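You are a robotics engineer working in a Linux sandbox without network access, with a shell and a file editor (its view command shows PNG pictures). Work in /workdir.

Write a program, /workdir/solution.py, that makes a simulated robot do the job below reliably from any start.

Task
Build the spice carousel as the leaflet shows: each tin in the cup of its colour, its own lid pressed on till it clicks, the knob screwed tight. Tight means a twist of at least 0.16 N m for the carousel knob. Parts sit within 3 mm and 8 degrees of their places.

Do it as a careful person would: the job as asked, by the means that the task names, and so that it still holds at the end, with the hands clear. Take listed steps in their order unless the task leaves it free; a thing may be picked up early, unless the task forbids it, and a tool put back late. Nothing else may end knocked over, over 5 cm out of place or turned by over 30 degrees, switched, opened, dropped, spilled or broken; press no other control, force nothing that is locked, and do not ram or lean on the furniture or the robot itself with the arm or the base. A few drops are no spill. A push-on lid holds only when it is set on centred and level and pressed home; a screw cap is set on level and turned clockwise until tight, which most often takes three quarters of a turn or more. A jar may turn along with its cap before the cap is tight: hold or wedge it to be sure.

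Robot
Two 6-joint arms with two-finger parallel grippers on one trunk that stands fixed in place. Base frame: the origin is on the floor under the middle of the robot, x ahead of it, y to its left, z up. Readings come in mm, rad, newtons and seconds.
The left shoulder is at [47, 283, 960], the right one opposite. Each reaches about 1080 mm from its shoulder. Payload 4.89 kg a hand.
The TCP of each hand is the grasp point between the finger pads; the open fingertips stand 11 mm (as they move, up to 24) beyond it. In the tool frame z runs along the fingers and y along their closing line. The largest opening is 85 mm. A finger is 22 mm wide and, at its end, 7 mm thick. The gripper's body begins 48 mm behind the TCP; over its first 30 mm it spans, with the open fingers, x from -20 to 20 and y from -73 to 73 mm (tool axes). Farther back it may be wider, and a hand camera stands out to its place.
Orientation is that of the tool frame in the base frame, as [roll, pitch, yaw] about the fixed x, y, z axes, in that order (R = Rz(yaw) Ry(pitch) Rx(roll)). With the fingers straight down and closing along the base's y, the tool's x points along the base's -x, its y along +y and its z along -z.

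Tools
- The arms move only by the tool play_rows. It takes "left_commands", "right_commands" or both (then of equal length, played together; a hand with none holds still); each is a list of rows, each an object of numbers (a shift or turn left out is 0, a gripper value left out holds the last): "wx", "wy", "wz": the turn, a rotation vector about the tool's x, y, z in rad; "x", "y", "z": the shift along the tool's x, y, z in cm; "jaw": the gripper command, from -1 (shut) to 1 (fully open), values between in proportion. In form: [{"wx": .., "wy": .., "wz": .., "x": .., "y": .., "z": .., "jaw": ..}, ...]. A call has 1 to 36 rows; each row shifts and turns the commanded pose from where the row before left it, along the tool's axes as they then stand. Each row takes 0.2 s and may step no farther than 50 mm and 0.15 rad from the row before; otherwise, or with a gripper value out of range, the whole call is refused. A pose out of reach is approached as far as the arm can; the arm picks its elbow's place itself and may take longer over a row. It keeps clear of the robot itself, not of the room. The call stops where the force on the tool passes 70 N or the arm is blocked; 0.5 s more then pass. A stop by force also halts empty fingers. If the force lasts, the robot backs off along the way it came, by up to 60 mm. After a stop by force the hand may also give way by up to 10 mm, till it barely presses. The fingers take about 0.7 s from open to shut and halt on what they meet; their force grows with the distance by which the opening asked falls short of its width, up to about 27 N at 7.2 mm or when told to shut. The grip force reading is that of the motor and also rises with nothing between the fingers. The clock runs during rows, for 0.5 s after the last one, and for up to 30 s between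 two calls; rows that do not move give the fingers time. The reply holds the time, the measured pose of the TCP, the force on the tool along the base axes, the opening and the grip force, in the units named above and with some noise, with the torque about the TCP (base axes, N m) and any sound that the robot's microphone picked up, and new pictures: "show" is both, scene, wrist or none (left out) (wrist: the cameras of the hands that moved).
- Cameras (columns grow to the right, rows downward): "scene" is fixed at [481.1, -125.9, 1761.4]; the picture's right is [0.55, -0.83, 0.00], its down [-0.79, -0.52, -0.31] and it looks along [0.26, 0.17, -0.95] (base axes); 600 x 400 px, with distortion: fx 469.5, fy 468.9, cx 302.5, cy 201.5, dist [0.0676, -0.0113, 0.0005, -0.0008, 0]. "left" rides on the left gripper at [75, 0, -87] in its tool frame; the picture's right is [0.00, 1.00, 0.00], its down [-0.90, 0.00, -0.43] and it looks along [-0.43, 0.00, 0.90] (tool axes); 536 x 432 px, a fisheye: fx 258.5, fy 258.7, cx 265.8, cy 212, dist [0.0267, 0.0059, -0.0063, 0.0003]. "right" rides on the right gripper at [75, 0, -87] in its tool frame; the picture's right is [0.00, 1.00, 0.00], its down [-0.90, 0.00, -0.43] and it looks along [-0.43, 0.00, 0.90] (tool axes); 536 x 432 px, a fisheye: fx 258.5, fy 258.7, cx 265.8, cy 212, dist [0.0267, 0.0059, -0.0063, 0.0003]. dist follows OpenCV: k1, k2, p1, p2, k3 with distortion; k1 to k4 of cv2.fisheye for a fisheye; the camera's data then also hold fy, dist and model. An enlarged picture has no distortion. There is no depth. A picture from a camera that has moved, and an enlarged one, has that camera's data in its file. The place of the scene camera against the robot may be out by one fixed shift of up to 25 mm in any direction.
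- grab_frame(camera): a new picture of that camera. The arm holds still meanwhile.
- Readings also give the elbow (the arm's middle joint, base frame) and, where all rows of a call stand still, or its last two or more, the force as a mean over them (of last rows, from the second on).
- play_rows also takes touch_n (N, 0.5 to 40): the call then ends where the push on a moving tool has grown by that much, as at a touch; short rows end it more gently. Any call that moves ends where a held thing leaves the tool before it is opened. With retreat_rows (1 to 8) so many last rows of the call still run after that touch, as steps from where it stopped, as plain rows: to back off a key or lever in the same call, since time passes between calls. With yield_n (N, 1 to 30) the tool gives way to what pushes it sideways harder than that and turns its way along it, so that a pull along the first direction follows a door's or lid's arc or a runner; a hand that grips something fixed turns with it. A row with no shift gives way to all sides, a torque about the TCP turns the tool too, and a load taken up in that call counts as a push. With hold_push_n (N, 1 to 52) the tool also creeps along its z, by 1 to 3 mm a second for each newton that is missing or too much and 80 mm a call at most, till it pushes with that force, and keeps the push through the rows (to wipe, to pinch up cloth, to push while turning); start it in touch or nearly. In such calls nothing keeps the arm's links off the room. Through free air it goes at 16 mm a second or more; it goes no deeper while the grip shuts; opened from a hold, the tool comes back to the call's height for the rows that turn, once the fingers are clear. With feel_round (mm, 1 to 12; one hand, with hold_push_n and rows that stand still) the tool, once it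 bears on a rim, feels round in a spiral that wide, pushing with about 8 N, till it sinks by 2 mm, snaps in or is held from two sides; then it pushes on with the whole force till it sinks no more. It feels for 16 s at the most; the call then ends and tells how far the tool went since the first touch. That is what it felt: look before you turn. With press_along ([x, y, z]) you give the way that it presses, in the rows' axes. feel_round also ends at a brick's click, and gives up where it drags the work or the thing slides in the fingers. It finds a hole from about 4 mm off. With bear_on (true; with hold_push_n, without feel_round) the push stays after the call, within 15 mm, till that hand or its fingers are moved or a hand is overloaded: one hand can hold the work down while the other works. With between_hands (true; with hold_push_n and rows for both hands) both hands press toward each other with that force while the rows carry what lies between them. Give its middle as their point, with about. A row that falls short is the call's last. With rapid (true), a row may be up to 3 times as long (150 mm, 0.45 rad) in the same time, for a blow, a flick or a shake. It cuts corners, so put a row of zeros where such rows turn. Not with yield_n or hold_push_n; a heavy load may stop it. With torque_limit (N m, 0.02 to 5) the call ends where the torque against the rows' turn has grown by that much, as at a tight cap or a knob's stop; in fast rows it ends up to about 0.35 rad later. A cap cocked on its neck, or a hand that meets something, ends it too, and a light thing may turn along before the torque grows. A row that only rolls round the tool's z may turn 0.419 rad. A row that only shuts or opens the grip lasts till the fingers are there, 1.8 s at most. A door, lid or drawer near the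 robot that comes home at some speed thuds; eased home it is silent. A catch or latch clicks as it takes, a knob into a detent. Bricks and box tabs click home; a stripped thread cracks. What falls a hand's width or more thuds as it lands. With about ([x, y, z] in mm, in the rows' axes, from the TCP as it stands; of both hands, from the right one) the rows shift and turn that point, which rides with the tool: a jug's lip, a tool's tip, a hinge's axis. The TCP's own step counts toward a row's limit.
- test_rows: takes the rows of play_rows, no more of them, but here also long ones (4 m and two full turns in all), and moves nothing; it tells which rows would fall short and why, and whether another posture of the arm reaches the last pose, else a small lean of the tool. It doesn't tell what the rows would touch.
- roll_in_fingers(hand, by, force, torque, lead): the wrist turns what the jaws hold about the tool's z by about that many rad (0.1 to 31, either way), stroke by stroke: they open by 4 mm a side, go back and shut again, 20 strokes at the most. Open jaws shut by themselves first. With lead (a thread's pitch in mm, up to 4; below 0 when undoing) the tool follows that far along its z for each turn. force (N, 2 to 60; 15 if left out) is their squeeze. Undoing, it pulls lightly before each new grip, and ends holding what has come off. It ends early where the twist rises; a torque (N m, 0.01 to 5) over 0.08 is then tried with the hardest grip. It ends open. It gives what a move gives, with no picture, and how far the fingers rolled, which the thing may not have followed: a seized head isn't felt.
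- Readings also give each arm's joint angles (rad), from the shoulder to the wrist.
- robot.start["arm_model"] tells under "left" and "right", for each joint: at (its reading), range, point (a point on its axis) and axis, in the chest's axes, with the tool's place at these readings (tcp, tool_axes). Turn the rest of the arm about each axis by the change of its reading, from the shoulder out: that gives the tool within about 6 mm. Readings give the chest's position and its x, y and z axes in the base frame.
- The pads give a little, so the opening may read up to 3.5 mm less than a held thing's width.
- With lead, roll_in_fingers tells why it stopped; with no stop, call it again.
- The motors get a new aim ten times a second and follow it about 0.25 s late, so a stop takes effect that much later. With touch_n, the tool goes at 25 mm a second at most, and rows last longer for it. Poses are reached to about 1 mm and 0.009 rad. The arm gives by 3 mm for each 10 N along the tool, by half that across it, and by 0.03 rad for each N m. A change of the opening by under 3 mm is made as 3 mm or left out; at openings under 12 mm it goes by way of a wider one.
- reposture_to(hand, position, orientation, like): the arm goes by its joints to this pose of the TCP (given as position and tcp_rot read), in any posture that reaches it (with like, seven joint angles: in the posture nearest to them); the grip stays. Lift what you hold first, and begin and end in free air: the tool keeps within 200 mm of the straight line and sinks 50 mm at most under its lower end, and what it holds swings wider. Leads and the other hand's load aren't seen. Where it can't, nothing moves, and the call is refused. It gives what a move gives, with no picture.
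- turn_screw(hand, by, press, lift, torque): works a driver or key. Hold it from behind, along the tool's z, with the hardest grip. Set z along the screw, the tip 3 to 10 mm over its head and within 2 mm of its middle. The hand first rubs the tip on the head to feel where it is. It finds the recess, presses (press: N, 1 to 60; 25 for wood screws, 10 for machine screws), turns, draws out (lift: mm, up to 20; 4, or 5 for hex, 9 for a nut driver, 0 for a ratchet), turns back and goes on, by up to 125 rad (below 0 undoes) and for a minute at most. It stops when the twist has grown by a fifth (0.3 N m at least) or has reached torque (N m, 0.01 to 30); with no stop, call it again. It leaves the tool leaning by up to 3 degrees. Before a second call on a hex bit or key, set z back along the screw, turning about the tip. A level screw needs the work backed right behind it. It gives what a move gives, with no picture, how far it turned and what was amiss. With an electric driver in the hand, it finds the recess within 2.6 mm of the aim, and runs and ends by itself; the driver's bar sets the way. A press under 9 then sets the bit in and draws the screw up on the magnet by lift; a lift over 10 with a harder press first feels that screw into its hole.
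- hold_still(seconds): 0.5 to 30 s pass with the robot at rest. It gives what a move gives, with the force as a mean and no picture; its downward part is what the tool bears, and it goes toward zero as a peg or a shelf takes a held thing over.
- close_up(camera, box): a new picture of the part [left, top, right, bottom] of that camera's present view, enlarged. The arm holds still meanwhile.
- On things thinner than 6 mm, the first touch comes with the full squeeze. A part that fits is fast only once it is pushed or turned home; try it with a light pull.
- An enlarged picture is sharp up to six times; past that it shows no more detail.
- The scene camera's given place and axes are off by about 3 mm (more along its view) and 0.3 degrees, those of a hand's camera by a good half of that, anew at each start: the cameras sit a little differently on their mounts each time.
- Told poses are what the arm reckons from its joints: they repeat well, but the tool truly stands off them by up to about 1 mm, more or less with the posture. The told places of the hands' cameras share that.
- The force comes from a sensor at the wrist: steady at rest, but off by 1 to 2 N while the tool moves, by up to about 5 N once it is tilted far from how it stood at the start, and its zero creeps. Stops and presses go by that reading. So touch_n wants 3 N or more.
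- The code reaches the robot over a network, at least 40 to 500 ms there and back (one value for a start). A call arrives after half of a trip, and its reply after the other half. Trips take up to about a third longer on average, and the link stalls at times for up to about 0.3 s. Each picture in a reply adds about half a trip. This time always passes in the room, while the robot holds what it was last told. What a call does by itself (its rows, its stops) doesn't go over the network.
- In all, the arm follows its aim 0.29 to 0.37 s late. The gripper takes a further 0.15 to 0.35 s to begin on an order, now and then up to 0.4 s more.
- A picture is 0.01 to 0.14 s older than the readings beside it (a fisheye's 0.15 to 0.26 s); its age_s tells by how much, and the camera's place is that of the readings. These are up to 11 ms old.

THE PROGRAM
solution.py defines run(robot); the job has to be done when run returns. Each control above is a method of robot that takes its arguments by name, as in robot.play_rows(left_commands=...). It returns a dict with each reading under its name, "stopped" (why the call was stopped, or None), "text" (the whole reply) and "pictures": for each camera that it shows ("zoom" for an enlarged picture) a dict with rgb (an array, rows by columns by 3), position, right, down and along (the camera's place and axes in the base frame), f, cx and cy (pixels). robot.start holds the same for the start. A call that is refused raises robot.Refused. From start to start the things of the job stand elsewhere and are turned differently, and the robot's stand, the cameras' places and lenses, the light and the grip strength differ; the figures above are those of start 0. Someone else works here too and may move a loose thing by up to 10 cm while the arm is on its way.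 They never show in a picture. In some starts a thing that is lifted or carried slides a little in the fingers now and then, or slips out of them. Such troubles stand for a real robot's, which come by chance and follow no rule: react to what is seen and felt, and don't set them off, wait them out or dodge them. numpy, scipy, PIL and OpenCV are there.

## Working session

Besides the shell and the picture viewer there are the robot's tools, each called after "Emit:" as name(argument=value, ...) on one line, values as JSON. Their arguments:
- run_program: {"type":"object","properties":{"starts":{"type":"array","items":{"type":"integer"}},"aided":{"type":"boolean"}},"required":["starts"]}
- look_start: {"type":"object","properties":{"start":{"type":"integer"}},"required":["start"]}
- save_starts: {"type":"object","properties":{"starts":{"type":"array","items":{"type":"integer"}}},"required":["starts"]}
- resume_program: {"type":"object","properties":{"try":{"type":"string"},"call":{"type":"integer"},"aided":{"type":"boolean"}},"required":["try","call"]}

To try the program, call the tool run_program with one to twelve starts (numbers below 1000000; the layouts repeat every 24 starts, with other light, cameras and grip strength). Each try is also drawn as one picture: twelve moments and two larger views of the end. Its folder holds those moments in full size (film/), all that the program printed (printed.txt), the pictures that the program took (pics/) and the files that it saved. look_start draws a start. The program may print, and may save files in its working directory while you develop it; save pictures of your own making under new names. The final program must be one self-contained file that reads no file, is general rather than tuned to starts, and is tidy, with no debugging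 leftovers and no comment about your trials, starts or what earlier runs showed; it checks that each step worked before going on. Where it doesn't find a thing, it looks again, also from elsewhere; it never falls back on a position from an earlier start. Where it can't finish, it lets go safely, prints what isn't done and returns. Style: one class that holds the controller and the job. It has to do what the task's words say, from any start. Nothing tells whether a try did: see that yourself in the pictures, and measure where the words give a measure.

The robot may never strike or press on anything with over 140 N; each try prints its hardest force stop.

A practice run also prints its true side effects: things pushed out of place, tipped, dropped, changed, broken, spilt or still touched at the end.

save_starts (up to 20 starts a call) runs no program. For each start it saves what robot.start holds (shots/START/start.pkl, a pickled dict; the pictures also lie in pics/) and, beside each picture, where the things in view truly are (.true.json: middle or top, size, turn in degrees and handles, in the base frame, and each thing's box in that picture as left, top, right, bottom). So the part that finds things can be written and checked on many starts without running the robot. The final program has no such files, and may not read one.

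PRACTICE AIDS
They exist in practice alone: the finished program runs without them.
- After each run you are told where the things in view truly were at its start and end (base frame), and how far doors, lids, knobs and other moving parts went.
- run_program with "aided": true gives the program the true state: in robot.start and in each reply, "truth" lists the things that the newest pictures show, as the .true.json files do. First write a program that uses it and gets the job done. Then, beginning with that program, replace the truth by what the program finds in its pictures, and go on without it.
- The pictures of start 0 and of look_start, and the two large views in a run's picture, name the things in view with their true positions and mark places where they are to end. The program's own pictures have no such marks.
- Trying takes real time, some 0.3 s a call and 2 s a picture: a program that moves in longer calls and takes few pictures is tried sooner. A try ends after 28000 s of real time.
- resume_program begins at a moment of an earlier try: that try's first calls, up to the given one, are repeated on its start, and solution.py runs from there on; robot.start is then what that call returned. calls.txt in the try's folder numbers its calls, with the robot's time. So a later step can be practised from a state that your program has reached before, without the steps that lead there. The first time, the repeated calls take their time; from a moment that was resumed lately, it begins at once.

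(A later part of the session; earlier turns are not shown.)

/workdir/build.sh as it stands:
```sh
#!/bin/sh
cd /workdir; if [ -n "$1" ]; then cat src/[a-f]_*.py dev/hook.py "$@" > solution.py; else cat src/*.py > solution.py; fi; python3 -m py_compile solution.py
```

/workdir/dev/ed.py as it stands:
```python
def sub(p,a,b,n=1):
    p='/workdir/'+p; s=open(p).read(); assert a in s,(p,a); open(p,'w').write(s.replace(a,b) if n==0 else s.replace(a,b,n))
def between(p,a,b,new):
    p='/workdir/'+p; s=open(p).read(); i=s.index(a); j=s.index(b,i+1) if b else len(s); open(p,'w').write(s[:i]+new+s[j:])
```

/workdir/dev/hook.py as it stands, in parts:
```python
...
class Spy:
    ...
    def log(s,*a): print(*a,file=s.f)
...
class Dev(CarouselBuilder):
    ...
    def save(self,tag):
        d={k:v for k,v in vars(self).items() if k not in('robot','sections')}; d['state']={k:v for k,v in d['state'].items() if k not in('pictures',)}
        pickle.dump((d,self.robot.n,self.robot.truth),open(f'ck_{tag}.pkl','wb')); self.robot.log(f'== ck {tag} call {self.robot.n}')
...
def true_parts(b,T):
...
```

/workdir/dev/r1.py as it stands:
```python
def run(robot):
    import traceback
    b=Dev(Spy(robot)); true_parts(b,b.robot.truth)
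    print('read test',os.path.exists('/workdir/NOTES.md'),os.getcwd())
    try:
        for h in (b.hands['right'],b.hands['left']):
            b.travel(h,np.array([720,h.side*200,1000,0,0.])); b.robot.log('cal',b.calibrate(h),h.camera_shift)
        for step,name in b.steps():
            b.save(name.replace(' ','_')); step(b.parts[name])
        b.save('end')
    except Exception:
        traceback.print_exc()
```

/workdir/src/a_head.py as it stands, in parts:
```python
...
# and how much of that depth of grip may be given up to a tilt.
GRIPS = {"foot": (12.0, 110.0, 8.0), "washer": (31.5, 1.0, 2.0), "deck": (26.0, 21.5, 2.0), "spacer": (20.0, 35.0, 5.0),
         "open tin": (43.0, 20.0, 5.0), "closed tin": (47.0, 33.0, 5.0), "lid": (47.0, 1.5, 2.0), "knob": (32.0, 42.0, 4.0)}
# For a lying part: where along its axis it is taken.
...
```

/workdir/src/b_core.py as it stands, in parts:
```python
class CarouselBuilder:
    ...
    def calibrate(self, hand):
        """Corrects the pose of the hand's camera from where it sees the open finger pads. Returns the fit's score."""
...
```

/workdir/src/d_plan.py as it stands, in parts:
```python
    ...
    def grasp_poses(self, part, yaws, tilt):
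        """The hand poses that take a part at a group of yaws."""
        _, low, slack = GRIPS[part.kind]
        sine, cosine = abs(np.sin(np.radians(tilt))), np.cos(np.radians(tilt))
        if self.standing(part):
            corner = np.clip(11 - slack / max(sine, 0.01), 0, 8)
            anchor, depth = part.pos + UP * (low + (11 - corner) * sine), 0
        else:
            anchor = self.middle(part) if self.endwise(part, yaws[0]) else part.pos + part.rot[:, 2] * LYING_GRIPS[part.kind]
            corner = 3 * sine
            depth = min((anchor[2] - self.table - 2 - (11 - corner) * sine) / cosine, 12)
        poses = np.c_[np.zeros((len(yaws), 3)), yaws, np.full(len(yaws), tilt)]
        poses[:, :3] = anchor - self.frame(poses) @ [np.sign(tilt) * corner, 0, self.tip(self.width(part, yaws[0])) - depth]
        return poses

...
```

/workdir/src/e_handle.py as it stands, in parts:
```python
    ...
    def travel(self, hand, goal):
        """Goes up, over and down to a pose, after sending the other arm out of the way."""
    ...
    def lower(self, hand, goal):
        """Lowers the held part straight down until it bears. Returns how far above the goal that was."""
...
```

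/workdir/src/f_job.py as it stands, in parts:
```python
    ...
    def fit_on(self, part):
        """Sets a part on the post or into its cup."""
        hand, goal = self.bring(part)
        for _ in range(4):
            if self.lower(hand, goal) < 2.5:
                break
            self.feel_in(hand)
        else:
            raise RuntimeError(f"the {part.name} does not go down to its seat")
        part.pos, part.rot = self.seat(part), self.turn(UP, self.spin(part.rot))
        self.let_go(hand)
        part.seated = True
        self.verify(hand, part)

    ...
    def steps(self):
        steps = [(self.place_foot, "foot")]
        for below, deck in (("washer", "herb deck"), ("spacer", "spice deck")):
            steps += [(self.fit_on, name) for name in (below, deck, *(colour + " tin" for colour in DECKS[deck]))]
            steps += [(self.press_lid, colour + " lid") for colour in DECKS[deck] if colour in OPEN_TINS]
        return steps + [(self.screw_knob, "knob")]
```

Emit:
resume_program(try="013_start8", call=46, aided=true)

```text
start 8: the program ran to its end; ended at 91 s after 7 calls; force stops 0; side effects: none; picture: runs/015_start8/film.png
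truly, at the start (base frame, mm): carousel foot middle [868.0, -13.0, 816.0], turned -91.0 degrees; thrust washer middle [653.0, -53.0, 744.0], turned 124.0 degrees; spacer tube middle [694.0, -91.0, 765.0], turned 88.0 degrees; herb deck middle [895.0, -219.0, 755.0], turned -76.0 degrees; thyme tin middle [726.0, 158.0, 764.0], turned -149.0 degrees; sage tin middle [737.0, -326.0, 766.0], turned -120.0 degrees; basil tin middle [721.0, -180.0, 766.0], turned 3.0 degrees; spice deck middle [889.0, 217.0, 755.0], turned -82.0 degrees; chili tin middle [791.0, 114.0, 764.0], turned -170.0 degrees; annatto tin middle [733.0, 294.0, 764.0], turned -169.0 degrees; mustard tin middle [676.0, -282.0, 766.0], turned 118.0 degrees; green tin lid middle [735.0, 55.0, 746.0], turned -137.0 degrees; red tin lid middle [654.0, 132.0, 746.0], turned -123.0 degrees; orange tin lid middle [643.0, 248.0, 746.0], turned -169.0 degrees; carousel knob middle [633.0, -205.0, 754.0], turned 140.0 degrees; thumb nut middle [700.0, 454.0, 751.0], turned -91.0 degrees
truly, at the end (base frame, mm): carousel foot middle [786.0, -44.0, 816.0], turned -91.0 degrees; thrust washer middle [786.0, -44.0, 762.0], turned 124.0 degrees; spacer tube middle [694.0, -91.0, 765.0], turned 88.0 degrees; herb deck middle [745.0, -132.0, 799.0], turned -61.0 degrees; thyme tin middle [726.0, 158.0, 764.0], turned -149.0 degrees; sage tin middle [737.0, -326.0, 766.0], turned -120.0 degrees; basil tin middle [721.0, -181.0, 766.0], turned 3.0 degrees; spice deck middle [889.0, 217.0, 755.0], turned -82.0 degrees; chili tin middle [791.0, 114.0, 764.0], turned -170.0 degrees; annatto tin middle [733.0, 294.0, 764.0], turned -169.0 degrees; mustard tin middle [676.0, -282.0, 766.0], turned 118.0 degrees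; green tin lid middle [735.0, 55.0, 746.0], turned -137.0 degrees; red tin lid middle [654.0, 132.0, 746.0], turned -123.0 degrees; orange tin lid middle [643.0, 248.0, 746.0], turned -169.0 degrees; carousel knob middle [633.0, -205.0, 754.0], turned 140.0 degrees; thumb nut middle [700.0, 454.0, 751.0], turned -91.0 degrees
[[887.0, -214.0, 857.0, -30.0, 40.0], [863.0, -200.0, 857.0, -28.0, 40.0], [839.0, -187.0, 878.0, -27.0, 40.0], [815.0, -174.0, 904.0, -25.0, 40.0], [791.0, -161.0, 931.0, -23.0, 40.0], [767.0, -148.0, 957.0, -22.0, 40.0], [743.0, -135.0, 957.0, -20.0, 40.0]]
way 86.1 gap 25.3 38.4 grip [23.5  0.7 42.6] tilt 39.9 0.76 true [895.0, -218.0, 825.0] 0
way 87.8 gap 25.3 38.4 grip [23.1  0.9 42.6] tilt 40.0 0.77 true [847.0, -192.0, 846.0] 0
way 89.3 gap 25.3 39.2 grip [23.1  0.6 42.7] tilt 40.1 0.77 true [799.0, -165.0, 898.0] 0
the herb deck slipped out of the fingers 90.9
```

```bash
cd /workdir && python3 - <<'E'
import sys; sys.path.insert(0,'/workdir/dev')
from ed import *
sub('src/a_head.py','"washer": (31.5, 1.0, 2.0), "deck": (26.0, 21.5, 2.0)','"washer": (31.5, 0.5, 0.7), "deck": (26.0, 21.0, 0.8)')
sub('src/a_head.py','"lid": (47.0, 1.5, 2.0)','"lid": (47.0, 1.0, 1.5)')
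sub('src/d_plan.py','np.clip(11 - slack / max(sine, 0.01), 0, 8)','max(11 - slack / max(sine, 0.01), 0)')
sub('src/f_job.py','self.lower(hand, goal) < 2.5','self.lower(hand, goal) < 6')
open('dev/r1.py','w').write('''def run(robot):
    import traceback
    b=Dev(Spy(robot)); true_parts(b,b.robot.truth)
    try:
        for h in (b.hands['right'],b.hands['left']):
            b.travel(h,np.array([720,h.side*200,1000,0,0.])); b.robot.log('cal',b.calibrate(h),h.camera_shift)
        for step,name in b.steps():
            b.save(name.replace(' ','_')); step(b.parts[name])
        b.save('end')
    except Exception as e:
        print(name,repr(e)); b.robot.log(traceback.format_exc())
''')
E
./build.sh dev/r1.py
```

```text
(no output)
```

Emit:
run_program(starts=[0,1,6,9], aided=true)

```text
start 0: the program ran to its end; ended at 545 s after 300 calls; force stops 0; side effects: carousel knob is still touched; picture: runs/016_start0/film.png
truly, at the start (base frame, mm): carousel foot middle [836.0, 12.0, 816.0], turned -63.0 degrees; thrust washer middle [767.0, -80.0, 744.0], turned 124.0 degrees; spacer tube middle [587.0, -71.0, 765.0], turned -125.0 degrees; herb deck middle [864.0, -204.0, 755.0], turned -139.0 degrees; thyme tin middle [782.0, 363.0, 764.0], turned -147.0 degrees; sage tin middle [625.0, 6.0, 766.0], turned -45.0 degrees; basil tin middle [681.0, -73.0, 766.0], turned -126.0 degrees; spice deck middle [867.0, 238.0, 755.0], turned -70.0 degrees; chili tin middle [721.0, 154.0, 764.0], turned 87.0 degrees; annatto tin middle [676.0, 403.0, 764.0], turned 84.0 degrees; mustard tin middle [696.0, -203.0, 766.0], turned 144.0 degrees; green tin lid middle [645.0, 126.0, 746.0], turned -141.0 degrees; red tin lid middle [654.0, 289.0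, 746.0], turned -61.0 degrees; orange tin lid middle [585.0, 172.0, 746.0], turned -133.0 degrees; carousel knob middle [628.0, -140.0, 754.0], turned -107.0 degrees; thumb nut middle [665.0, 490.0, 751.0], turned -91.0 degrees
truly, at the end (base frame, mm): carousel foot middle [773.0, 32.0, 816.0], turned -63.0 degrees; thrust washer middle [773.0, 32.0, 762.0], turned 154.0 degrees; spacer tube middle [773.0, 32.0, 822.0], turned -124.0 degrees; herb deck middle [774.0, 33.0, 782.0], turned -99.0 degrees; thyme tin middle [732.0, 39.0, 797.0], turned -147.0 degrees; sage tin middle [789.0, -7.0, 799.0], turned -44.0 degrees; basil tin middle [801.0, 66.0, 799.0], turned -126.0 degrees; spice deck middle [772.0, 33.0, 862.0], turned -96.0 degrees; chili tin middle [748.0, -2.0, 877.0], turned 109.0 degrees; annatto tin middle [813.0, 28.0, 877.0], turned 87.0 degrees; mustard tin middle [755.0, 71.0, 879.0], turned 147.0 degrees; green tin lid middle [732.0, 39.0, 820.0], turned -143.0 degrees; red tin lid middle [748.0, -2.0, 899.0], turned -59.0 degrees; orange tin lid middle [813.0, 28.0, 899.0], turned -133.0 degrees; carousel knob middle [773.0, 32.0, 930.0], turned -138.0 degrees; leaflet middle [1081.0, 18.0, 873.0], turned -91.0 degrees

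start 1: the program ran to its end; ended at 588 s after 303 calls; force stops 0; side effects: carousel knob is still touched; picture: runs/016_start1/film.png
truly, at the start (base frame, mm): carousel foot middle [903.0, 10.0, 816.0], turned -91.0 degrees; thrust washer middle [722.0, -106.0, 744.0], turned -96.0 degrees; spacer tube middle [685.0, -172.0, 765.0], turned 62.0 degrees; herb deck middle [940.0, -206.0, 755.0], turned 46.0 degrees; thyme tin middle [863.0, 367.0, 764.0], turned 17.0 degrees; sage tin middle [769.0, -202.0, 766.0], turned 122.0 degrees; basil tin middle [685.0, 46.0, 766.0], turned 132.0 degrees; spice deck middle [936.0, 227.0, 755.0], turned -76.0 degrees; chili tin middle [740.0, 130.0, 764.0], turned -134.0 degrees; annatto tin middle [809.0, 308.0, 764.0], turned 95.0 degrees; mustard tin middle [655.0, -234.0, 766.0], turned 164.0 degrees; green tin lid middle [731.0, 274.0, 746.0], turned 33.0 degrees; red tin lid middle [775.0, 404.0, 746.0], turned -97.0 degrees; orange tin lid middle [674.0, 221.0, 746.0], turned -180.0 degrees; carousel knob middle [790.0, -105.0, 754.0], turned 145.0 degrees; thumb nut middle [735.0, 490.0, 751.0], turned -91.0 degrees
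truly, at the end (base frame, mm): carousel foot middle [791.0, 19.0, 816.0], turned -88.0 degrees; thrust washer middle [791.0, 19.0, 762.0], turned -49.0 degrees; spacer tube middle [791.0, 19.0, 822.0], turned 61.0 degrees; herb deck middle [790.0, 19.0, 782.0], turned 85.0 degrees; thyme tin middle [831.0, 15.0, 797.0], turned 17.0 degrees; sage tin middle [773.0, 57.0, 799.0], turned 152.0 degrees; basil tin middle [767.0, -16.0, 799.0], turned 131.0 degrees; spice deck middle [791.0, 19.0, 862.0], turned 87.0 degrees; chili tin middle [815.0, 54.0, 877.0], turned -106.0 degrees; annatto tin middle [750.0, 20.0, 877.0], turned 96.0 degrees; mustard tin middle [811.0, -19.0, 879.0], turned 164.0 degrees; green tin lid middle [831.0, 15.0, 819.0], turned 33.0 degrees; red tin lid middle [815.0, 54.0, 899.0], turned -100.0 degrees; orange tin lid middle [750.0, 20.0, 899.0], turned -180.0 degrees; carousel knob middle [791.0, 18.0, 930.0], turned 161.0 degrees; leaflet middle [1152.0, 18.0, 873.0], turned -91.0 degrees

start 6: the program ran to its end; ended at 556 s after 303 calls; force stops 0; side effects: carousel knob is still touched; picture: runs/016_start6/film.png
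truly, at the start (base frame, mm): carousel foot middle [880.0, -50.0, 816.0], turned -136.0 degrees; thrust washer middle [738.0, -120.0, 744.0], turned 104.0 degrees; spacer tube middle [781.0, -287.0, 765.0], turned -135.0 degrees; herb deck middle [1001.0, -183.0, 755.0], turned -76.0 degrees; thyme tin middle [899.0, 190.0, 764.0], turned 115.0 degrees; sage tin middle [861.0, -252.0, 766.0], turned 99.0 degrees; basil tin middle [832.0, 129.0, 766.0], turned -143.0 degrees; spice deck middle [1024.0, 260.0, 755.0], turned -127.0 degrees; chili tin middle [739.0, 127.0, 764.0], turned -148.0 degrees; annatto tin middle [860.0, 273.0, 764.0], turned 118.0 degrees; mustard tin middle [803.0, -163.0, 766.0], turned 138.0 degrees; green tin lid middle [785.0, 62.0, 746.0], turned -146.0 degrees; red tin lid middle [782.0, 340.0, 746.0], turned 112.0 degrees; orange tin lid middle [799.0, 209.0, 746.0], turned -66.0 degrees; carousel knob middle [736.0, -242.0, 754.0], turned -122.0 degrees; thumb nut middle [806.0, 490.0, 751.0], turned -91.0 degrees
truly, at the end (base frame, mm): carousel foot middle [798.0, -39.0, 816.0], turned -136.0 degrees; thrust washer middle [799.0, -39.0, 762.0], turned 103.0 degrees; spacer tube middle [798.0, -39.0, 822.0], turned -96.0 degrees; herb deck middle [799.0, -39.0, 782.0], turned -65.0 degrees; thyme tin middle [762.0, -56.0, 797.0], turned 117.0 degrees; sage tin middle [834.0, -63.0, 799.0], turned 100.0 degrees; spice deck middle [798.0, -39.0, 862.0], turned -64.0 degrees; chili tin middle [794.0, -80.0, 877.0], turned -147.0 degrees; annatto tin middle [835.0, -21.0, 877.0], turned 120.0 degrees; mustard tin middle [763.0, -16.0, 879.0], turned 140.0 degrees; green tin lid middle [762.0, -56.0, 819.0], turned -84.0 degrees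; red tin lid middle [794.0, -80.0, 899.0], turned 113.0 degrees; orange tin lid middle [835.0, -21.0, 899.0], turned -66.0 degrees; carousel knob middle [798.0, -39.0, 931.0], turned -149.0 degrees; leaflet middle [1223.0, 18.0, 873.0], turned -91.0 degrees

start 9: the program ran to its end; ended at 558 s after 304 calls; force stops 0; side effects: carousel knob is still touched; picture: runs/016_start9/film.png
truly, at the start (base frame, mm): carousel foot middle [813.0, 106.0, 816.0], turned -93.0 degrees; thrust washer middle [670.0, 76.0, 744.0], turned -106.0 degrees; spacer tube middle [681.0, -139.0, 765.0], turned -36.0 degrees; herb deck middle [859.0, -113.0, 755.0], turned -76.0 degrees; thyme tin middle [730.0, 389.0, 764.0], turned 95.0 degrees; sage tin middle [739.0, -202.0, 766.0], turned 10.0 degrees; basil tin middle [603.0, -149.0, 766.0], turned 141.0 degrees; spice deck middle [861.0, 300.0, 755.0], turned -69.0 degrees; chili tin middle [694.0, 185.0, 764.0], turned -113.0 degrees; annatto tin middle [644.0, 249.0, 764.0], turned 75.0 degrees; mustard tin middle [700.0, -26.0, 766.0], turned 174.0 degrees; green tin lid middle [610.0, 115.0, 746.0], turned 149.0 degrees; red tin lid middle [632.0, 429.0, 746.0], turned 53.0 degrees; orange tin lid middle [611.0, 350.0, 746.0], turned -137.0 degrees; carousel knob middle [639.0, -92.0, 754.0], turned -39.0 degrees; thumb nut middle [665.0, 560.0, 751.0], turned -91.0 degrees
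truly, at the end (base frame, mm): carousel foot middle [778.0, 57.0, 816.0], turned -93.0 degrees; thrust washer middle [778.0, 57.0, 762.0], turned -105.0 degrees; spacer tube middle [777.0, 57.0, 822.0], turned -37.0 degrees; herb deck middle [778.0, 57.0, 782.0], turned -46.0 degrees; thyme tin middle [747.0, 28.0, 797.0], turned 105.0 degrees; sage tin middle [818.0, 47.0, 799.0], turned -101.0 degrees; basil tin middle [768.0, 98.0, 799.0], turned 131.0 degrees; spice deck middle [777.0, 57.0, 862.0], turned -45.0 degrees; chili tin middle [787.0, 16.0, 877.0], turned -114.0 degrees; annatto tin middle [807.0, 87.0, 877.0], turned 76.0 degrees; mustard tin middle [737.0, 68.0, 879.0], turned 165.0 degrees; green tin lid middle [747.0, 28.0, 819.0], turned 148.0 degrees; red tin lid middle [787.0, 16.0, 899.0], turned 54.0 degrees; orange tin lid middle [807.0, 87.0, 899.0], turned -136.0 degrees; carousel knob middle [777.0, 57.0, 931.0], turned -23.0 degrees; leaflet middle [1081.0, 89.0, 873.0], turned -91.0 degrees
```

```bash
cd /workdir && ls && wc -l src/*.py dev/*.py && cat src/a_head.py src/b_core.py
```

```text
__pycache__
build.sh
dev
mont.py
pics
runs
shots
solution.py
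src
start0
   61 src/a_head.py
  364 src/b_core.py
    6 src/c_find.py
  242 src/d_plan.py
  135 src/e_handle.py
  131 src/f_job.py
   61 dev/base.py
   20 dev/e1.py
   26 dev/e2.py
   21 dev/e3.py
    4 dev/ed.py
   27 dev/fing.py
   95 dev/fit0.py
   24 dev/fit1.py
   49 dev/fit2.py
   21 dev/fit3.py
   63 dev/hook.py
   22 dev/lay.py
   11 dev/r1.py
   19 dev/t1.py
   26 dev/t2.py
   22 dev/v1.py
   28 dev/v2.py
   17 dev/v3.py
   14 dev/x1.py
 1509 total
"""Builds the spice carousel in the leaflet's order, guided by the hand cameras and the force readings.

Lengths are in mm and angles in degrees. A hand pose is [x, y, z, yaw, tilt]: the jaws always close level,
yaw is the heading away from the hand's camera, and a positive tilt swings the fingers towards that heading.
A part's origin is the middle of its underside and its z axis is the axis that it is turned about.
"""
from types import SimpleNamespace

import cv2
import numpy as np
from scipy.spatial import ConvexHull
from scipy.spatial.transform import Rotation

UP = np.array([0.0, 0.0, 1.0])
SIDE = {"left": 1, "right": -1}

# The arm: stretched length, sideways offset of the wrist, last link and tool.
ARM_LENGTH, WRIST_OFFSET, WRIST_LINK, TOOL_LENGTH = 817.0, 134.0, 100.0, 242.0
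# How far the fingertips stand beyond the TCP, by opening.
TIP_BY_GAP = ([0, 25, 35, 45, 60, 72, 85.3], [24.3, 23.9, 23.0, 21.7, 18.9, 15.6, 11.0])
# Edges of an open finger pad in the tool frame, with y counted from the pad's face.
PAD_EDGES = [((-11, 0.25, -24), (-11, 0.25, 6)), ((-7, 0.25, 11), (7, 0.25, 11)), ((9.8, 1, 9.3), (9.8, 6, 9.3)),
             ((11, 6.95, -24), (11, 6.95, 6)), ((11, 1.8, -24), (11, 1.8, 6)), ((11, 2.5, -26.6), (11, 6.2, -26.6)),
             ((-11, 0.7, -26.6), (-11, 3.2, -26.6))]

# Half sections (radius, height) of the turned shapes.
PROFILES = {
    "foot": [(0, 0), (55.8, 0), (56, 12), (50, 18), (6, 18), (6, 137), (4, 138.5), (4, 150), (3, 152), (0, 152)],
    "washer": [(6.9, 0), (15.6, 0), (15.75, 9), (7.3, 9)],
    "spacer": [(6.6, 0), (10, 0), (9.9, 50), (7.4, 50), (6.7, 48.7)],
    "open tin": [(0, 0), (20.8, 0), (21.5, 10), (21.5, 36.3), (20.4, 39), (20.3, 46.5), (18.9, 48), (0, 48)],
    "closed tin": [(0, 0), (20.6, 0), (21.5, 10), (21.5, 39.5), (23.4, 39.6), (23.5, 51.7), (0, 51.7)],
    "lid": [(0, 0), (23.3, 0), (23.5, 12.7), (0, 12.7)],
    "deck": [(6.8, 0), (68.8, 0), (68.9, 6.3), (13, 6.1), (13, 29.7), (7.1, 30)],
    "cup": [(0, 5.8), (25.1, 6.1), (25.3, 20.5), (23.7, 20.5), (22.5, 6.4), (0, 6.4)],
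    "knob": [(0, 0), (11, 0), (7.9, 40), (15.9, 46), (15.9, 60), (12, 64), (0, 64)],
}
CUP_CIRCLE, CUP_FLOOR, CUP_RIM = 42.0, 6.0, 20.5

# Each deck's cups, counter-clockwise from above; cups of the same index stand opposite each other.
DECKS = {"herb deck": ("purple", "green", "teal"), "spice deck": ("red", "orange", "yellow")}
OPEN_TINS = ("green", "orange", "red")
# Heights over the table at which the parts on the post come to rest.
LEVELS = {"foot": 0.0, "washer": 18.0, "herb deck": 27.0, "spacer": 57.0, "spice deck": 107.0, "knob": 137.0}
POST_TOP, LID_SEAT = 152.0, 39.0

# For a standing part: its width between the pads, the height of the fingertips over its underside,
# and how much of that depth of grip may be given up to a tilt.
GRIPS = {"foot": (12.0, 110.0, 8.0), "washer": (31.5, 0.5, 0.7), "deck": (26.0, 21.0, 0.8), "spacer": (20.0, 35.0, 5.0),
         "open tin": (43.0, 20.0, 5.0), "closed tin": (47.0, 33.0, 5.0), "lid": (47.0, 1.0, 1.5), "knob": (32.0, 42.0, 4.0)}
# For a lying part: where along its axis it is taken.
LYING_GRIPS = {"knob": 53.0, "spacer": 38.0, "open tin": 29.0, "closed tin": 45.0}
TILTS = (0, 8, -8, 16, -16, 24, -24, 30, -30, 35, -35, 40, -40, 45, -45)
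OPEN_BY, RELEASE_BY = 24.0, 16.0
YAWS = np.arange(-220.0, 221.0, 10.0)
# The tallest loose part, the room that is kept over things, and the height allowed for furniture beside the table.
LOOSE_HEIGHT, HEADROOM, FURNITURE_HEIGHT = 52.0, 18.0, 178.0
HOUSING_RADIUS = 65.0

EDGE_SLOPE = 2.5
RAY_STEPS = np.geomspace(0.5, 220, 80)


class CarouselBuilder:
    """The controller of both arms and the job that they do."""

    def __init__(self, robot):
        self.robot = robot
        self.state = dict(robot.start)
        self.table = None
        self.active = None
        self.parts = {}
        self.clutter = np.zeros((0, 5))
        self.ground = None
        self.sections = {kind: self.section_mask(profile) for kind, profile in PROFILES.items()}
        self.hands = {}
        for name, side in SIDE.items():
            position, axes = self.measured(name)
            picture = robot.start["pictures"][name]
            self.hands[name] = SimpleNamespace(
                name=name, side=side, lens=picture, held=None, grip=None, gap=85.0,
                base=np.add(self.state["chest position"], robot.start["arm_model"][name]["point"][0]),
                aim=(position, axes), aim_trust=1, pose=np.r_[position, 0.0, 0.0],
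                home=np.array([470.0, side * 400.0, position[2], 0.0, 0.0]),
                camera_at=axes.T @ (picture["position"] - position),
                camera_axes=np.array([picture[key] for key in ("right", "down", "along")]) @ axes,
                camera_shift=np.zeros(3), camera_turn=np.eye(3))

    # ---- geometry of the robot ----

    @staticmethod
    def turn(axis, degrees):
        return Rotation.from_rotvec(np.asarray(axis, float) * np.radians(degrees)).as_matrix()

    @staticmethod
    def frame(pose):
        """The tool's axes, as columns, at one hand pose or an array of them."""
        yaw, tilt = np.radians(pose[..., 3]), np.radians(pose[..., 4:5])
        ahead = np.stack([np.cos(yaw), np.sin(yaw), 0 * yaw], -1)
        across = np.stack([-np.sin(yaw), np.cos(yaw), 0 * yaw], -1)
        return np.stack([-np.cos(tilt) * ahead - np.sin(tilt) * UP, across, np.sin(tilt) * ahead - np.cos(tilt) * UP], -1)

    def posture(self, hand, poses):
        """For each pose: the reach that the arm has to spare, and the middles of its wrist housings."""
        axes = self.frame(poses)
        wrist = poses[:, :3] - TOOL_LENGTH * axes[:, :, 2]
        out = wrist - hand.base
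        heading = np.arctan2(out[:, 1], out[:, 0])
        heading += hand.side * np.arcsin(np.minimum(WRIST_OFFSET / np.hypot(out[:, 0], out[:, 1]), 1))
        ahead = np.c_[np.cos(heading), np.sin(heading), 0 * heading]
        across = np.cross(UP, ahead)
        link = np.cross(axes[:, :, 2], across)
        link /= np.linalg.norm(link, axis=1, keepdims=True)
        knuckle = wrist - WRIST_LINK * link
        spare = ARM_LENGTH - np.hypot(((knuckle - hand.base) * ahead).sum(1), knuckle[:, 2] - hand.base[2])
        roll = np.degrees(np.arctan2((link * axes[:, :, 1]).sum(1), -(link * axes[:, :, 0]).sum(1)))
        wound = np.maximum(abs(roll), abs(poses[:, 3] - np.degrees(heading))) > 166
        housings = np.stack([wrist, knuckle, knuckle + hand.side * 130 * across], 1)
        return np.where(wound, -1000.0, spare), housings

    @staticmethod
    def tip(gap):
        return float(np.interp(gap, *TIP_BY_GAP))

    def hand_boxes(self, gap):
        """Boxes (low corner, high corner) in the tool frame that cover the hand; the camera's come last."""
        half, tip = gap / 2, self.tip(gap)
        finger = [((-11, half, tip - 37.5), (11, half + 7.5, tip)),
                  ((-9, half + 7, tip - 45), (9, half + 13.5, tip - 6)),
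                  ((-15, half + 1, tip - 56), (15, half + 32, tip - 39)),
                  ((-15, half + 12, -92), (15, 62 + 0.15 * gap, tip - 54)),
                  ((-20, max(0.55 * half, 11), -62), (20, half + 12, tip - 50))]
        mirrored = [((low[0], -high[1], low[2]), (high[0], -low[1], high[2])) for low, high in finger]
        body = [((-20, -28, -62), (20, 28, -48)), ((-20, -42, -100), (20, 42, -62)), ((-38, -38, -200), (38, 38, -97)),
                ((-55, -17, -122), (-31, 17, -81)), ((38, -6, -126), (70, 6, -102)),
                ((62, -16, -112), (86, 16, -82)), ((72, -16, -118), (98, 16, -97))]
        return np.array(finger + mirrored + body, float)

    def hand_points(self, gap):
        """Points on the hand's skin, in the tool frame."""
        points = []
        for low, high in self.hand_boxes(gap):
            counts = 2 * np.ceil((high - low) / np.interp(high[2], [-95, 0], [42, 16])).astype(int) + 1
            grid = np.stack(np.meshgrid(*map(np.linspace, low, high, counts)), -1).reshape(-1, 3)
            points.append(grid[((grid == low) | (grid == high)).any(1)])
        return np.concatenate(points)

    # ---- commands ----

    def call(self, control, **arguments):
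        reply = getattr(self.robot, control)(**arguments)
        self.state.update(reply)
        return reply

    def measured(self, name):
        return (np.array(self.state[name + "_position"], float),
                Rotation.from_euler("xyz", self.state[name + "_tcp_rot"]).as_matrix())

    def reading(self, hand, what):
        return np.array(self.state[f"{hand.name}_{what}"], float)

    def resync(self, hand):
        """Takes the measured pose as the commanded one, after a call that chose its own end."""
        position, axes = hand.aim = self.measured(hand.name)
        hand.aim_trust = 0
        yaw = np.degrees(np.arctan2(-axes[0, 1], axes[1, 1]))
        yaw += 360 * np.round((hand.pose[3] - yaw) / 360)
        hand.pose = np.r_[position, yaw, np.degrees(np.arctan2(-axes[2, 0], -axes[2, 2]))]

    def glide(self, hand, *waypoints, step=35.0, free=True, **options):
        """Moves straight through the waypoints. Returns why it was stopped, or None."""
        poses, last, way = [], hand.pose, np.zeros(5)
        for goal in waypoints:
            change = goal - last
            size = max(np.linalg.norm(change[:3]) / step, np.hypot(*change[3:]) / 7.5)
            if size < 0.002:
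                continue
            if poses and way @ change < 0.6 * np.linalg.norm(way) * np.linalg.norm(change):
                poses.append(last)
            poses += list(np.linspace(last, goal, int(np.ceil(size)) + 1)[1:])
            last, way = goal, change
        poses.append(last)
        position, axes = hand.aim
        rows = []
        for pose in poses:
            shift = axes.T @ (pose[:3] - position) / 10
            twist = Rotation.from_matrix(axes.T @ self.frame(pose)).as_rotvec()
            rows.append(dict(zip(("x", "y", "z", "wx", "wy", "wz"), map(float, np.round(np.r_[shift, twist], 6)))))
            position, axes = pose[:3], self.frame(pose)
        for first in range(0, len(rows), 36):
            reply = self.call("play_rows", **{hand.name + "_commands": rows[first:first + 36]}, **options)
            hand.pose = poses[min(first + 35, len(poses) - 1)].copy()
            if reply["stopped"]:
                self.resync(hand)
                return reply["stopped"]
        hand.aim = (position, axes)
        if free:
            # The joints stick a little, so each reading only nudges the estimate of the commanded pose.
            true_position, true_axes = self.measured(hand.name)
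            gain = 1.0 if np.linalg.norm(true_position - position) > 2.5 else max(1 / (hand.aim_trust + 1), 0.3)
            hand.aim_trust += 1
            twist = Rotation.from_matrix(axes.T @ true_axes).as_rotvec()
            hand.aim = (position + gain * (true_position - position), axes @ Rotation.from_rotvec(gain * twist).as_matrix())
        return None

    def jaws(self, hand, gap):
        """Drives the jaws towards an opening and returns the one that they reach."""
        self.call("play_rows", **{hand.name + "_commands": [{"jaw": float(np.clip(gap / 42.5 - 1, -1, 1))}]})
        hand.gap = float(self.reading(hand, "finger_gap"))
        return hand.gap

    # ---- pictures ----

    def snap(self, hand, point, radius):
        """An enlarged picture of the ball of that radius round a point, from the hand's camera."""
        position, axes = self.measured(hand.name)
        lens = hand.lens
        ray = hand.camera_axes @ (axes.T @ (point - position) - hand.camera_at)
        off_axis = np.hypot(*ray[:2]) + 1e-9
        middle = np.array([lens["cx"], lens["cy"]]) + lens["f"] * np.arctan2(off_axis, ray[2]) * ray[:2] / off_axis
        size = np.array(lens["rgb"].shape[1::-1])
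        half = np.clip(lens["f"] * np.arctan(radius / np.linalg.norm(ray)), 36, size[1] / 2)
        middle = np.clip(middle, half, size - half)
        box = [int(round(edge)) for edge in np.r_[middle - half, middle + half]]
        picture = self.robot.close_up(camera=hand.name, box=box)["pictures"]["zoom"]
        looks = np.array([picture[key] for key in ("right", "down", "along")])
        return SimpleNamespace(
            rgb=picture["rgb"], f=picture["f"], centre=np.array([picture["cx"], picture["cy"]]), slopes={},
            origin=picture["position"] + axes @ hand.camera_shift, axes=looks @ axes @ hand.camera_turn.T @ axes.T,
            tool=(position, axes), boxes=self.hand_boxes(hand.gap)[:-3])

    @staticmethod
    def project(view, points):
        rays = (points - view.origin) @ view.axes.T
        return view.centre + view.f * rays[..., :2] / np.maximum(rays[..., 2:], 1e-3)

    @staticmethod
    def sample(image, pixels):
        pixels = pixels.astype(np.float32)
        return cv2.remap(image, pixels[..., 0], pixels[..., 1], cv2.INTER_LINEAR)

    @staticmethod
    def edge_field(image, blur):
        """The colour structure tensor of an image as (energy, cos 2a, sin 2a); a is the direction across the edge."""
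        smooth = cv2.GaussianBlur(np.sqrt(image.astype(np.float32) + 12) * 22, (0, 0), blur)
        dx, dy = (cv2.Sobel(smooth, -1, *order) * (blur / 8) for order in ((1, 0), (0, 1)))
        return np.stack([(dx * dx + dy * dy).sum(2), (dx * dx - dy * dy).sum(2), 2 * (dx * dy).sum(2)], -1)

    def across(self, view, blur, pixels, normals):
        """At pixels (n x m) along n normals: the slope across the edge, and how well an edge there agrees (-1 to 1)."""
        if blur not in view.slopes:
            view.slopes[blur] = self.edge_field(view.rgb, blur)
        field = self.sample(view.slopes[blur], pixels)
        nx, ny = normals[:, :1], normals[:, 1:]
        lean = field[..., 1] * (nx * nx - ny * ny) + field[..., 2] * 2 * nx * ny
        return np.sqrt(np.maximum(field[..., 0] + lean, 0) / 2), lean / (field[..., 0] + EDGE_SLOPE ** 2)

    def normals(self, view, points, tangents):
        pixels = self.project(view, points)
        along = self.project(view, points + 0.1 * tangents) - pixels
        return pixels, along[:, ::-1] * [-1, 1] / (np.linalg.norm(along, axis=1, keepdims=True) + 1e-9)

    def nearest_edges(self, view, pixels, normals, reach):
        """How far along each normal the likeliest edge within reach lies, and its weight."""
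        steps = np.arange(-np.ceil(reach) - 0.5, np.ceil(reach) + 0.6, 0.5)
        slope, _ = self.across(view, 1.0, pixels[:, None] + normals[:, None] * steps[:, None], normals)
        inner = slope[:, 1:-1]
        merit = ((inner >= slope[:, :-2]) & (inner > slope[:, 2:])) * inner * np.exp(-(steps[1:-1] / reach) ** 2)
        best, each = merit.argmax(1) + 1, np.arange(len(pixels))
        before, peak, after = (slope[each, best + k] for k in (-1, 0, 1))
        offset = steps[best] + 0.25 * (before - after) / np.minimum(before - 2 * peak + after, -1e-6)
        weight = (merit.max(1) > 0) * peak ** 2 / (peak ** 2 + 9 * EDGE_SLOPE ** 2) / (1 + (2.5 * offset / reach) ** 2)
        return np.where(weight > 0, offset, 0), weight

    # ---- fitting shapes to pictures ----

    @staticmethod
    def section_mask(profile):
        mask = np.zeros((800, 400), np.uint8)
        cv2.fillPoly(mask, [np.round((np.array(profile) + [0, 1]) * 5).astype(np.int32)], 1)
        axis = mask[:, 0].copy()
        mask = cv2.erode(mask, np.ones((3, 3), np.uint8))
        mask[:, 0] = axis
        return mask > 0

    @staticmethod
    def cup_offset(index):
        angle = np.radians(120 * index)
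        return CUP_CIRCLE * np.array([np.cos(angle), np.sin(angle), 0])

    def solids(self, part):
        """The turned shapes that a part consists of, each with its offset."""
        cups = [("cup", self.cup_offset(index)) for index in range(3)] if part.kind == "deck" else []
        return [(part.kind, np.zeros(3))] + cups

    def hidden(self, view, points, blockers):
        """Which points are outside the picture or behind the hand or one of the blockers."""
        pixels = self.project(view, points)
        hidden = ((pixels < 4) | (pixels > np.array(view.rgb.shape[1::-1]) - 5)).any(1)
        rays = view.origin - points
        position, axes = view.tool
        start, way = ((points - position) @ axes)[:, None], (rays @ axes)[:, None] + 1e-9
        low, high = (view.boxes[:, 0] - 0.7 - start) / way, (view.boxes[:, 1] + 0.7 - start) / way
        hidden |= (np.maximum(np.minimum(low, high).max(2), 0) < np.maximum(low, high).min(2)).any(1)
        rays /= np.linalg.norm(rays, axis=1, keepdims=True)
        for part in blockers:
            for kind, offset in self.solids(part):
                size = np.max(PROFILES[kind], 0)
                start, way = (points - part.pos) @ part.rot - offset, rays @ part.rot
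                miss = np.linalg.norm(np.cross(start - UP * size[1] / 2, way), axis=1)
                near = np.flatnonzero(~hidden & (miss < np.hypot(size[0], size[1] / 2) + 1))
                probe = start[near, None] + way[near, None] * RAY_STEPS[:, None]
                rows = np.clip(probe[..., 2] * 5 + 5.5, 0, 799).astype(int)
                columns = np.minimum(np.hypot(probe[..., 0], probe[..., 1]) * 5 + 0.5, 399).astype(int)
                hidden[near] = self.sections[kind][rows, columns].any(1)
        return hidden

    def contour(self, view, part, blockers, spacing):
        """Points and tangents, in the part's frame, of those of its edges and outlines that the view shows."""
        points, tangents = [], []
        for kind, offset in self.solids(part):
            eye = (view.origin - part.pos) @ part.rot - offset
            profile = PROFILES[kind]
            for (r0, z0), (r1, z1) in zip(profile, profile[1:] + profile[:1]):
                if r0 == 0:
                    continue
                angles = np.linspace(0, 2 * np.pi, int(np.clip(2 * np.pi * r0 / spacing, 16, 150)), endpoint=False)
                points.append(offset + np.c_[r0 * np.cos(angles), r0 * np.sin(angles), z0 + 0 * angles])
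                tangents.append(np.c_[-np.sin(angles), np.cos(angles), 0 * angles])
                grazing = (r0 + (r1 - r0) / (z1 - z0) * (eye[2] - z0)) / (np.hypot(*eye[:2]) + 1e-9) if z1 - z0 > 4 else 1
                if abs(grazing) < 0.95:
                    for angle in np.arctan2(eye[1], eye[0]) + np.array([-1, 1]) * np.arccos(grazing):
                        ends = np.array([[r * np.cos(angle), r * np.sin(angle), z] for r, z in ((r0, z0), (r1, z1))])
                        line = np.linspace(*ends, int((z1 - z0) / spacing / 1.5) + 3)[1:-1]
                        points.append(offset + line)
                        tangents.append(np.tile((ends[1] - ends[0]) / np.linalg.norm(ends[1] - ends[0]), (len(line), 1)))
        points, tangents = np.concatenate(points), np.concatenate(tangents)
        seen = ~self.hidden(view, points @ part.rot.T + part.pos, [part] + blockers)
        return points[seen], tangents[seen]

    @staticmethod
    def moved(part, twist, pivot):
        """A copy of the part, shifted by twist[:3] and turned about the pivot by the rotation vector twist[3:]."""
        turn = Rotation.from_rotvec(twist[3:]).as_matrix()
        return SimpleNamespace(**{**vars(part), "pos": pivot + turn @ (part.pos - pivot) + twist[:3], "rot": turn @ part.rot})

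    def align(self, view, edges, body, freedoms, pivot, reaches):
        """Fits the pose of a body to the picture's edges; edges(body) gives the points and tangents in its frame.

        Each row of freedoms is a twist that the body may make, scaled to the size that is to be expected.
        """
        amounts = np.zeros(len(freedoms))
        pixel = np.linalg.norm(pivot - view.origin) / view.f
        for index, reach in enumerate(reaches):
            now = self.moved(body, amounts @ freedoms, pivot)
            if index % 3 == 0:
                local, directions = edges(now)
            if len(local) < 12:
                break
            points = local @ now.rot.T + now.pos
            pixels, normals = self.normals(view, points, directions @ now.rot.T)
            offset, weight = self.nearest_edges(view, pixels, normals, max(reach / pixel, 1.5))
            weight *= (pixel / 0.6) ** 2 * 200 / len(points)
            effects = np.array([((self.project(view, points + 0.01 * (twist[:3] + np.cross(twist[3:], points - pivot)))
                                  - pixels) * normals).sum(1) * 100 for twist in freedoms])
            amounts += np.linalg.solve((effects * weight) @ effects.T + np.eye(len(amounts)), effects @ (weight * offset) - amounts)
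        return self.moved(body, amounts @ freedoms, pivot)

    def sweep(self, view, local, directions, body, shifts, blur):
        """How well the edges of a body agree with the picture at each of the shifts."""
        if len(local) < 12:
            return np.full(len(shifts), -1.0)
        points = local @ body.rot.T + body.pos
        _, normals = self.normals(view, points, directions @ body.rot.T)
        return self.across(view, blur, self.project(view, points[:, None] + shifts), normals)[1].mean(0)

    def fit(self, view, part, freedoms, search, blockers=(), turns=(np.zeros(3),), pivot=None):
        """Finds a part near its supposed pose; returns a copy of it with the fitted pose and a score.

        It is first sought as far as search along the first two freedoms, at each of the trial turns.
        """
        blockers = list(blockers)
        pivot = self.middle(part) if pivot is None else pivot
        pixel = np.linalg.norm(pivot - view.origin) / view.f
        pitch = max(search / 14, 0.7, pixel)
        blur = max(1.0, round(0.6 * pitch / pixel))
        ways = freedoms[:2, :3] / np.linalg.norm(freedoms[:2, :3], axis=1, keepdims=True)
        ticks = np.arange(-np.ceil(search / pitch), np.ceil(search / pitch) + 1) * pitch
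        shifts = np.stack(np.meshgrid(ticks, ticks), -1).reshape(-1, 2) @ ways
        best = (-np.inf, part)
        for turn in turns:
            trial = self.moved(part, np.r_[0, 0, 0, turn], pivot)
            scores = self.sweep(view, *self.contour(view, trial, blockers, 5.0), trial, shifts, blur)
            if scores.max() > best[0]:
                best = (scores.max(), self.moved(trial, np.r_[shifts[scores.argmax()], 0, 0, 0], pivot))
        found = self.align(view, lambda body: self.contour(view, body, blockers, 2.0), best[1], freedoms, pivot,
                           np.array([1.6, 1.3, 1.0, 0.8, 0.6, 0.5, 0.4]) * max(1.0, pitch / 1.2))
        local, directions = self.contour(view, found, blockers, 2.0)
        found.score = float(self.sweep(view, local, directions, found, np.zeros((1, 3)), max(1.0, round(0.25 / pixel)))[0])
        found.edge_count = len(local)
        return found

    @staticmethod
    def middle(part):
        return part.pos + part.rot[:, 2] * np.max(PROFILES[part.kind], 0)[1] / 2

    def calibrate(self, hand):
        """Corrects the pose of the hand's camera from where it sees the open finger pads. Returns the fit's score."""
        hand.camera_shift, hand.camera_turn = np.zeros(3), np.eye(3)
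        position, axes = self.measured(hand.name)
        view = self.snap(hand, position - 6 * axes[:, 2], 70)
        ends = (np.array(PAD_EDGES) + [0, self.reading(hand, "finger_gap") / 2, 0])
        ends = np.concatenate([ends, ends * [1, -1, 1]])
        local = np.linspace(ends[:, 0], ends[:, 1], 14).reshape(-1, 3)
        directions = np.tile(ends[:, 1] - ends[:, 0], (14, 1))
        directions /= np.linalg.norm(directions, axis=1, keepdims=True)
        pads = SimpleNamespace(pos=position, rot=axes)
        ticks = np.arange(-7.2, 7.3, 0.6)
        shifts = np.stack(np.meshgrid(ticks, ticks, ticks), -1).reshape(-1, 3)
        pads.pos = position + shifts[self.sweep(view, local, directions, pads, shifts, 1.0).argmax()]
        pads = self.align(view, lambda body: (local, directions), pads, np.diag([3, 3, 3, 0.006, 0.006, 0.006]),
                          position, [0.9, 0.8, 0.6, 0.6, 0.5, 0.5])
        hand.camera_turn = pads.rot.T @ axes
        hand.camera_shift = pads.rot.T @ (view.origin - pads.pos) - axes.T @ (view.origin - position)
        return float(self.sweep(view, local, directions, pads, np.zeros((1, 3)), 1.0)[0])
```

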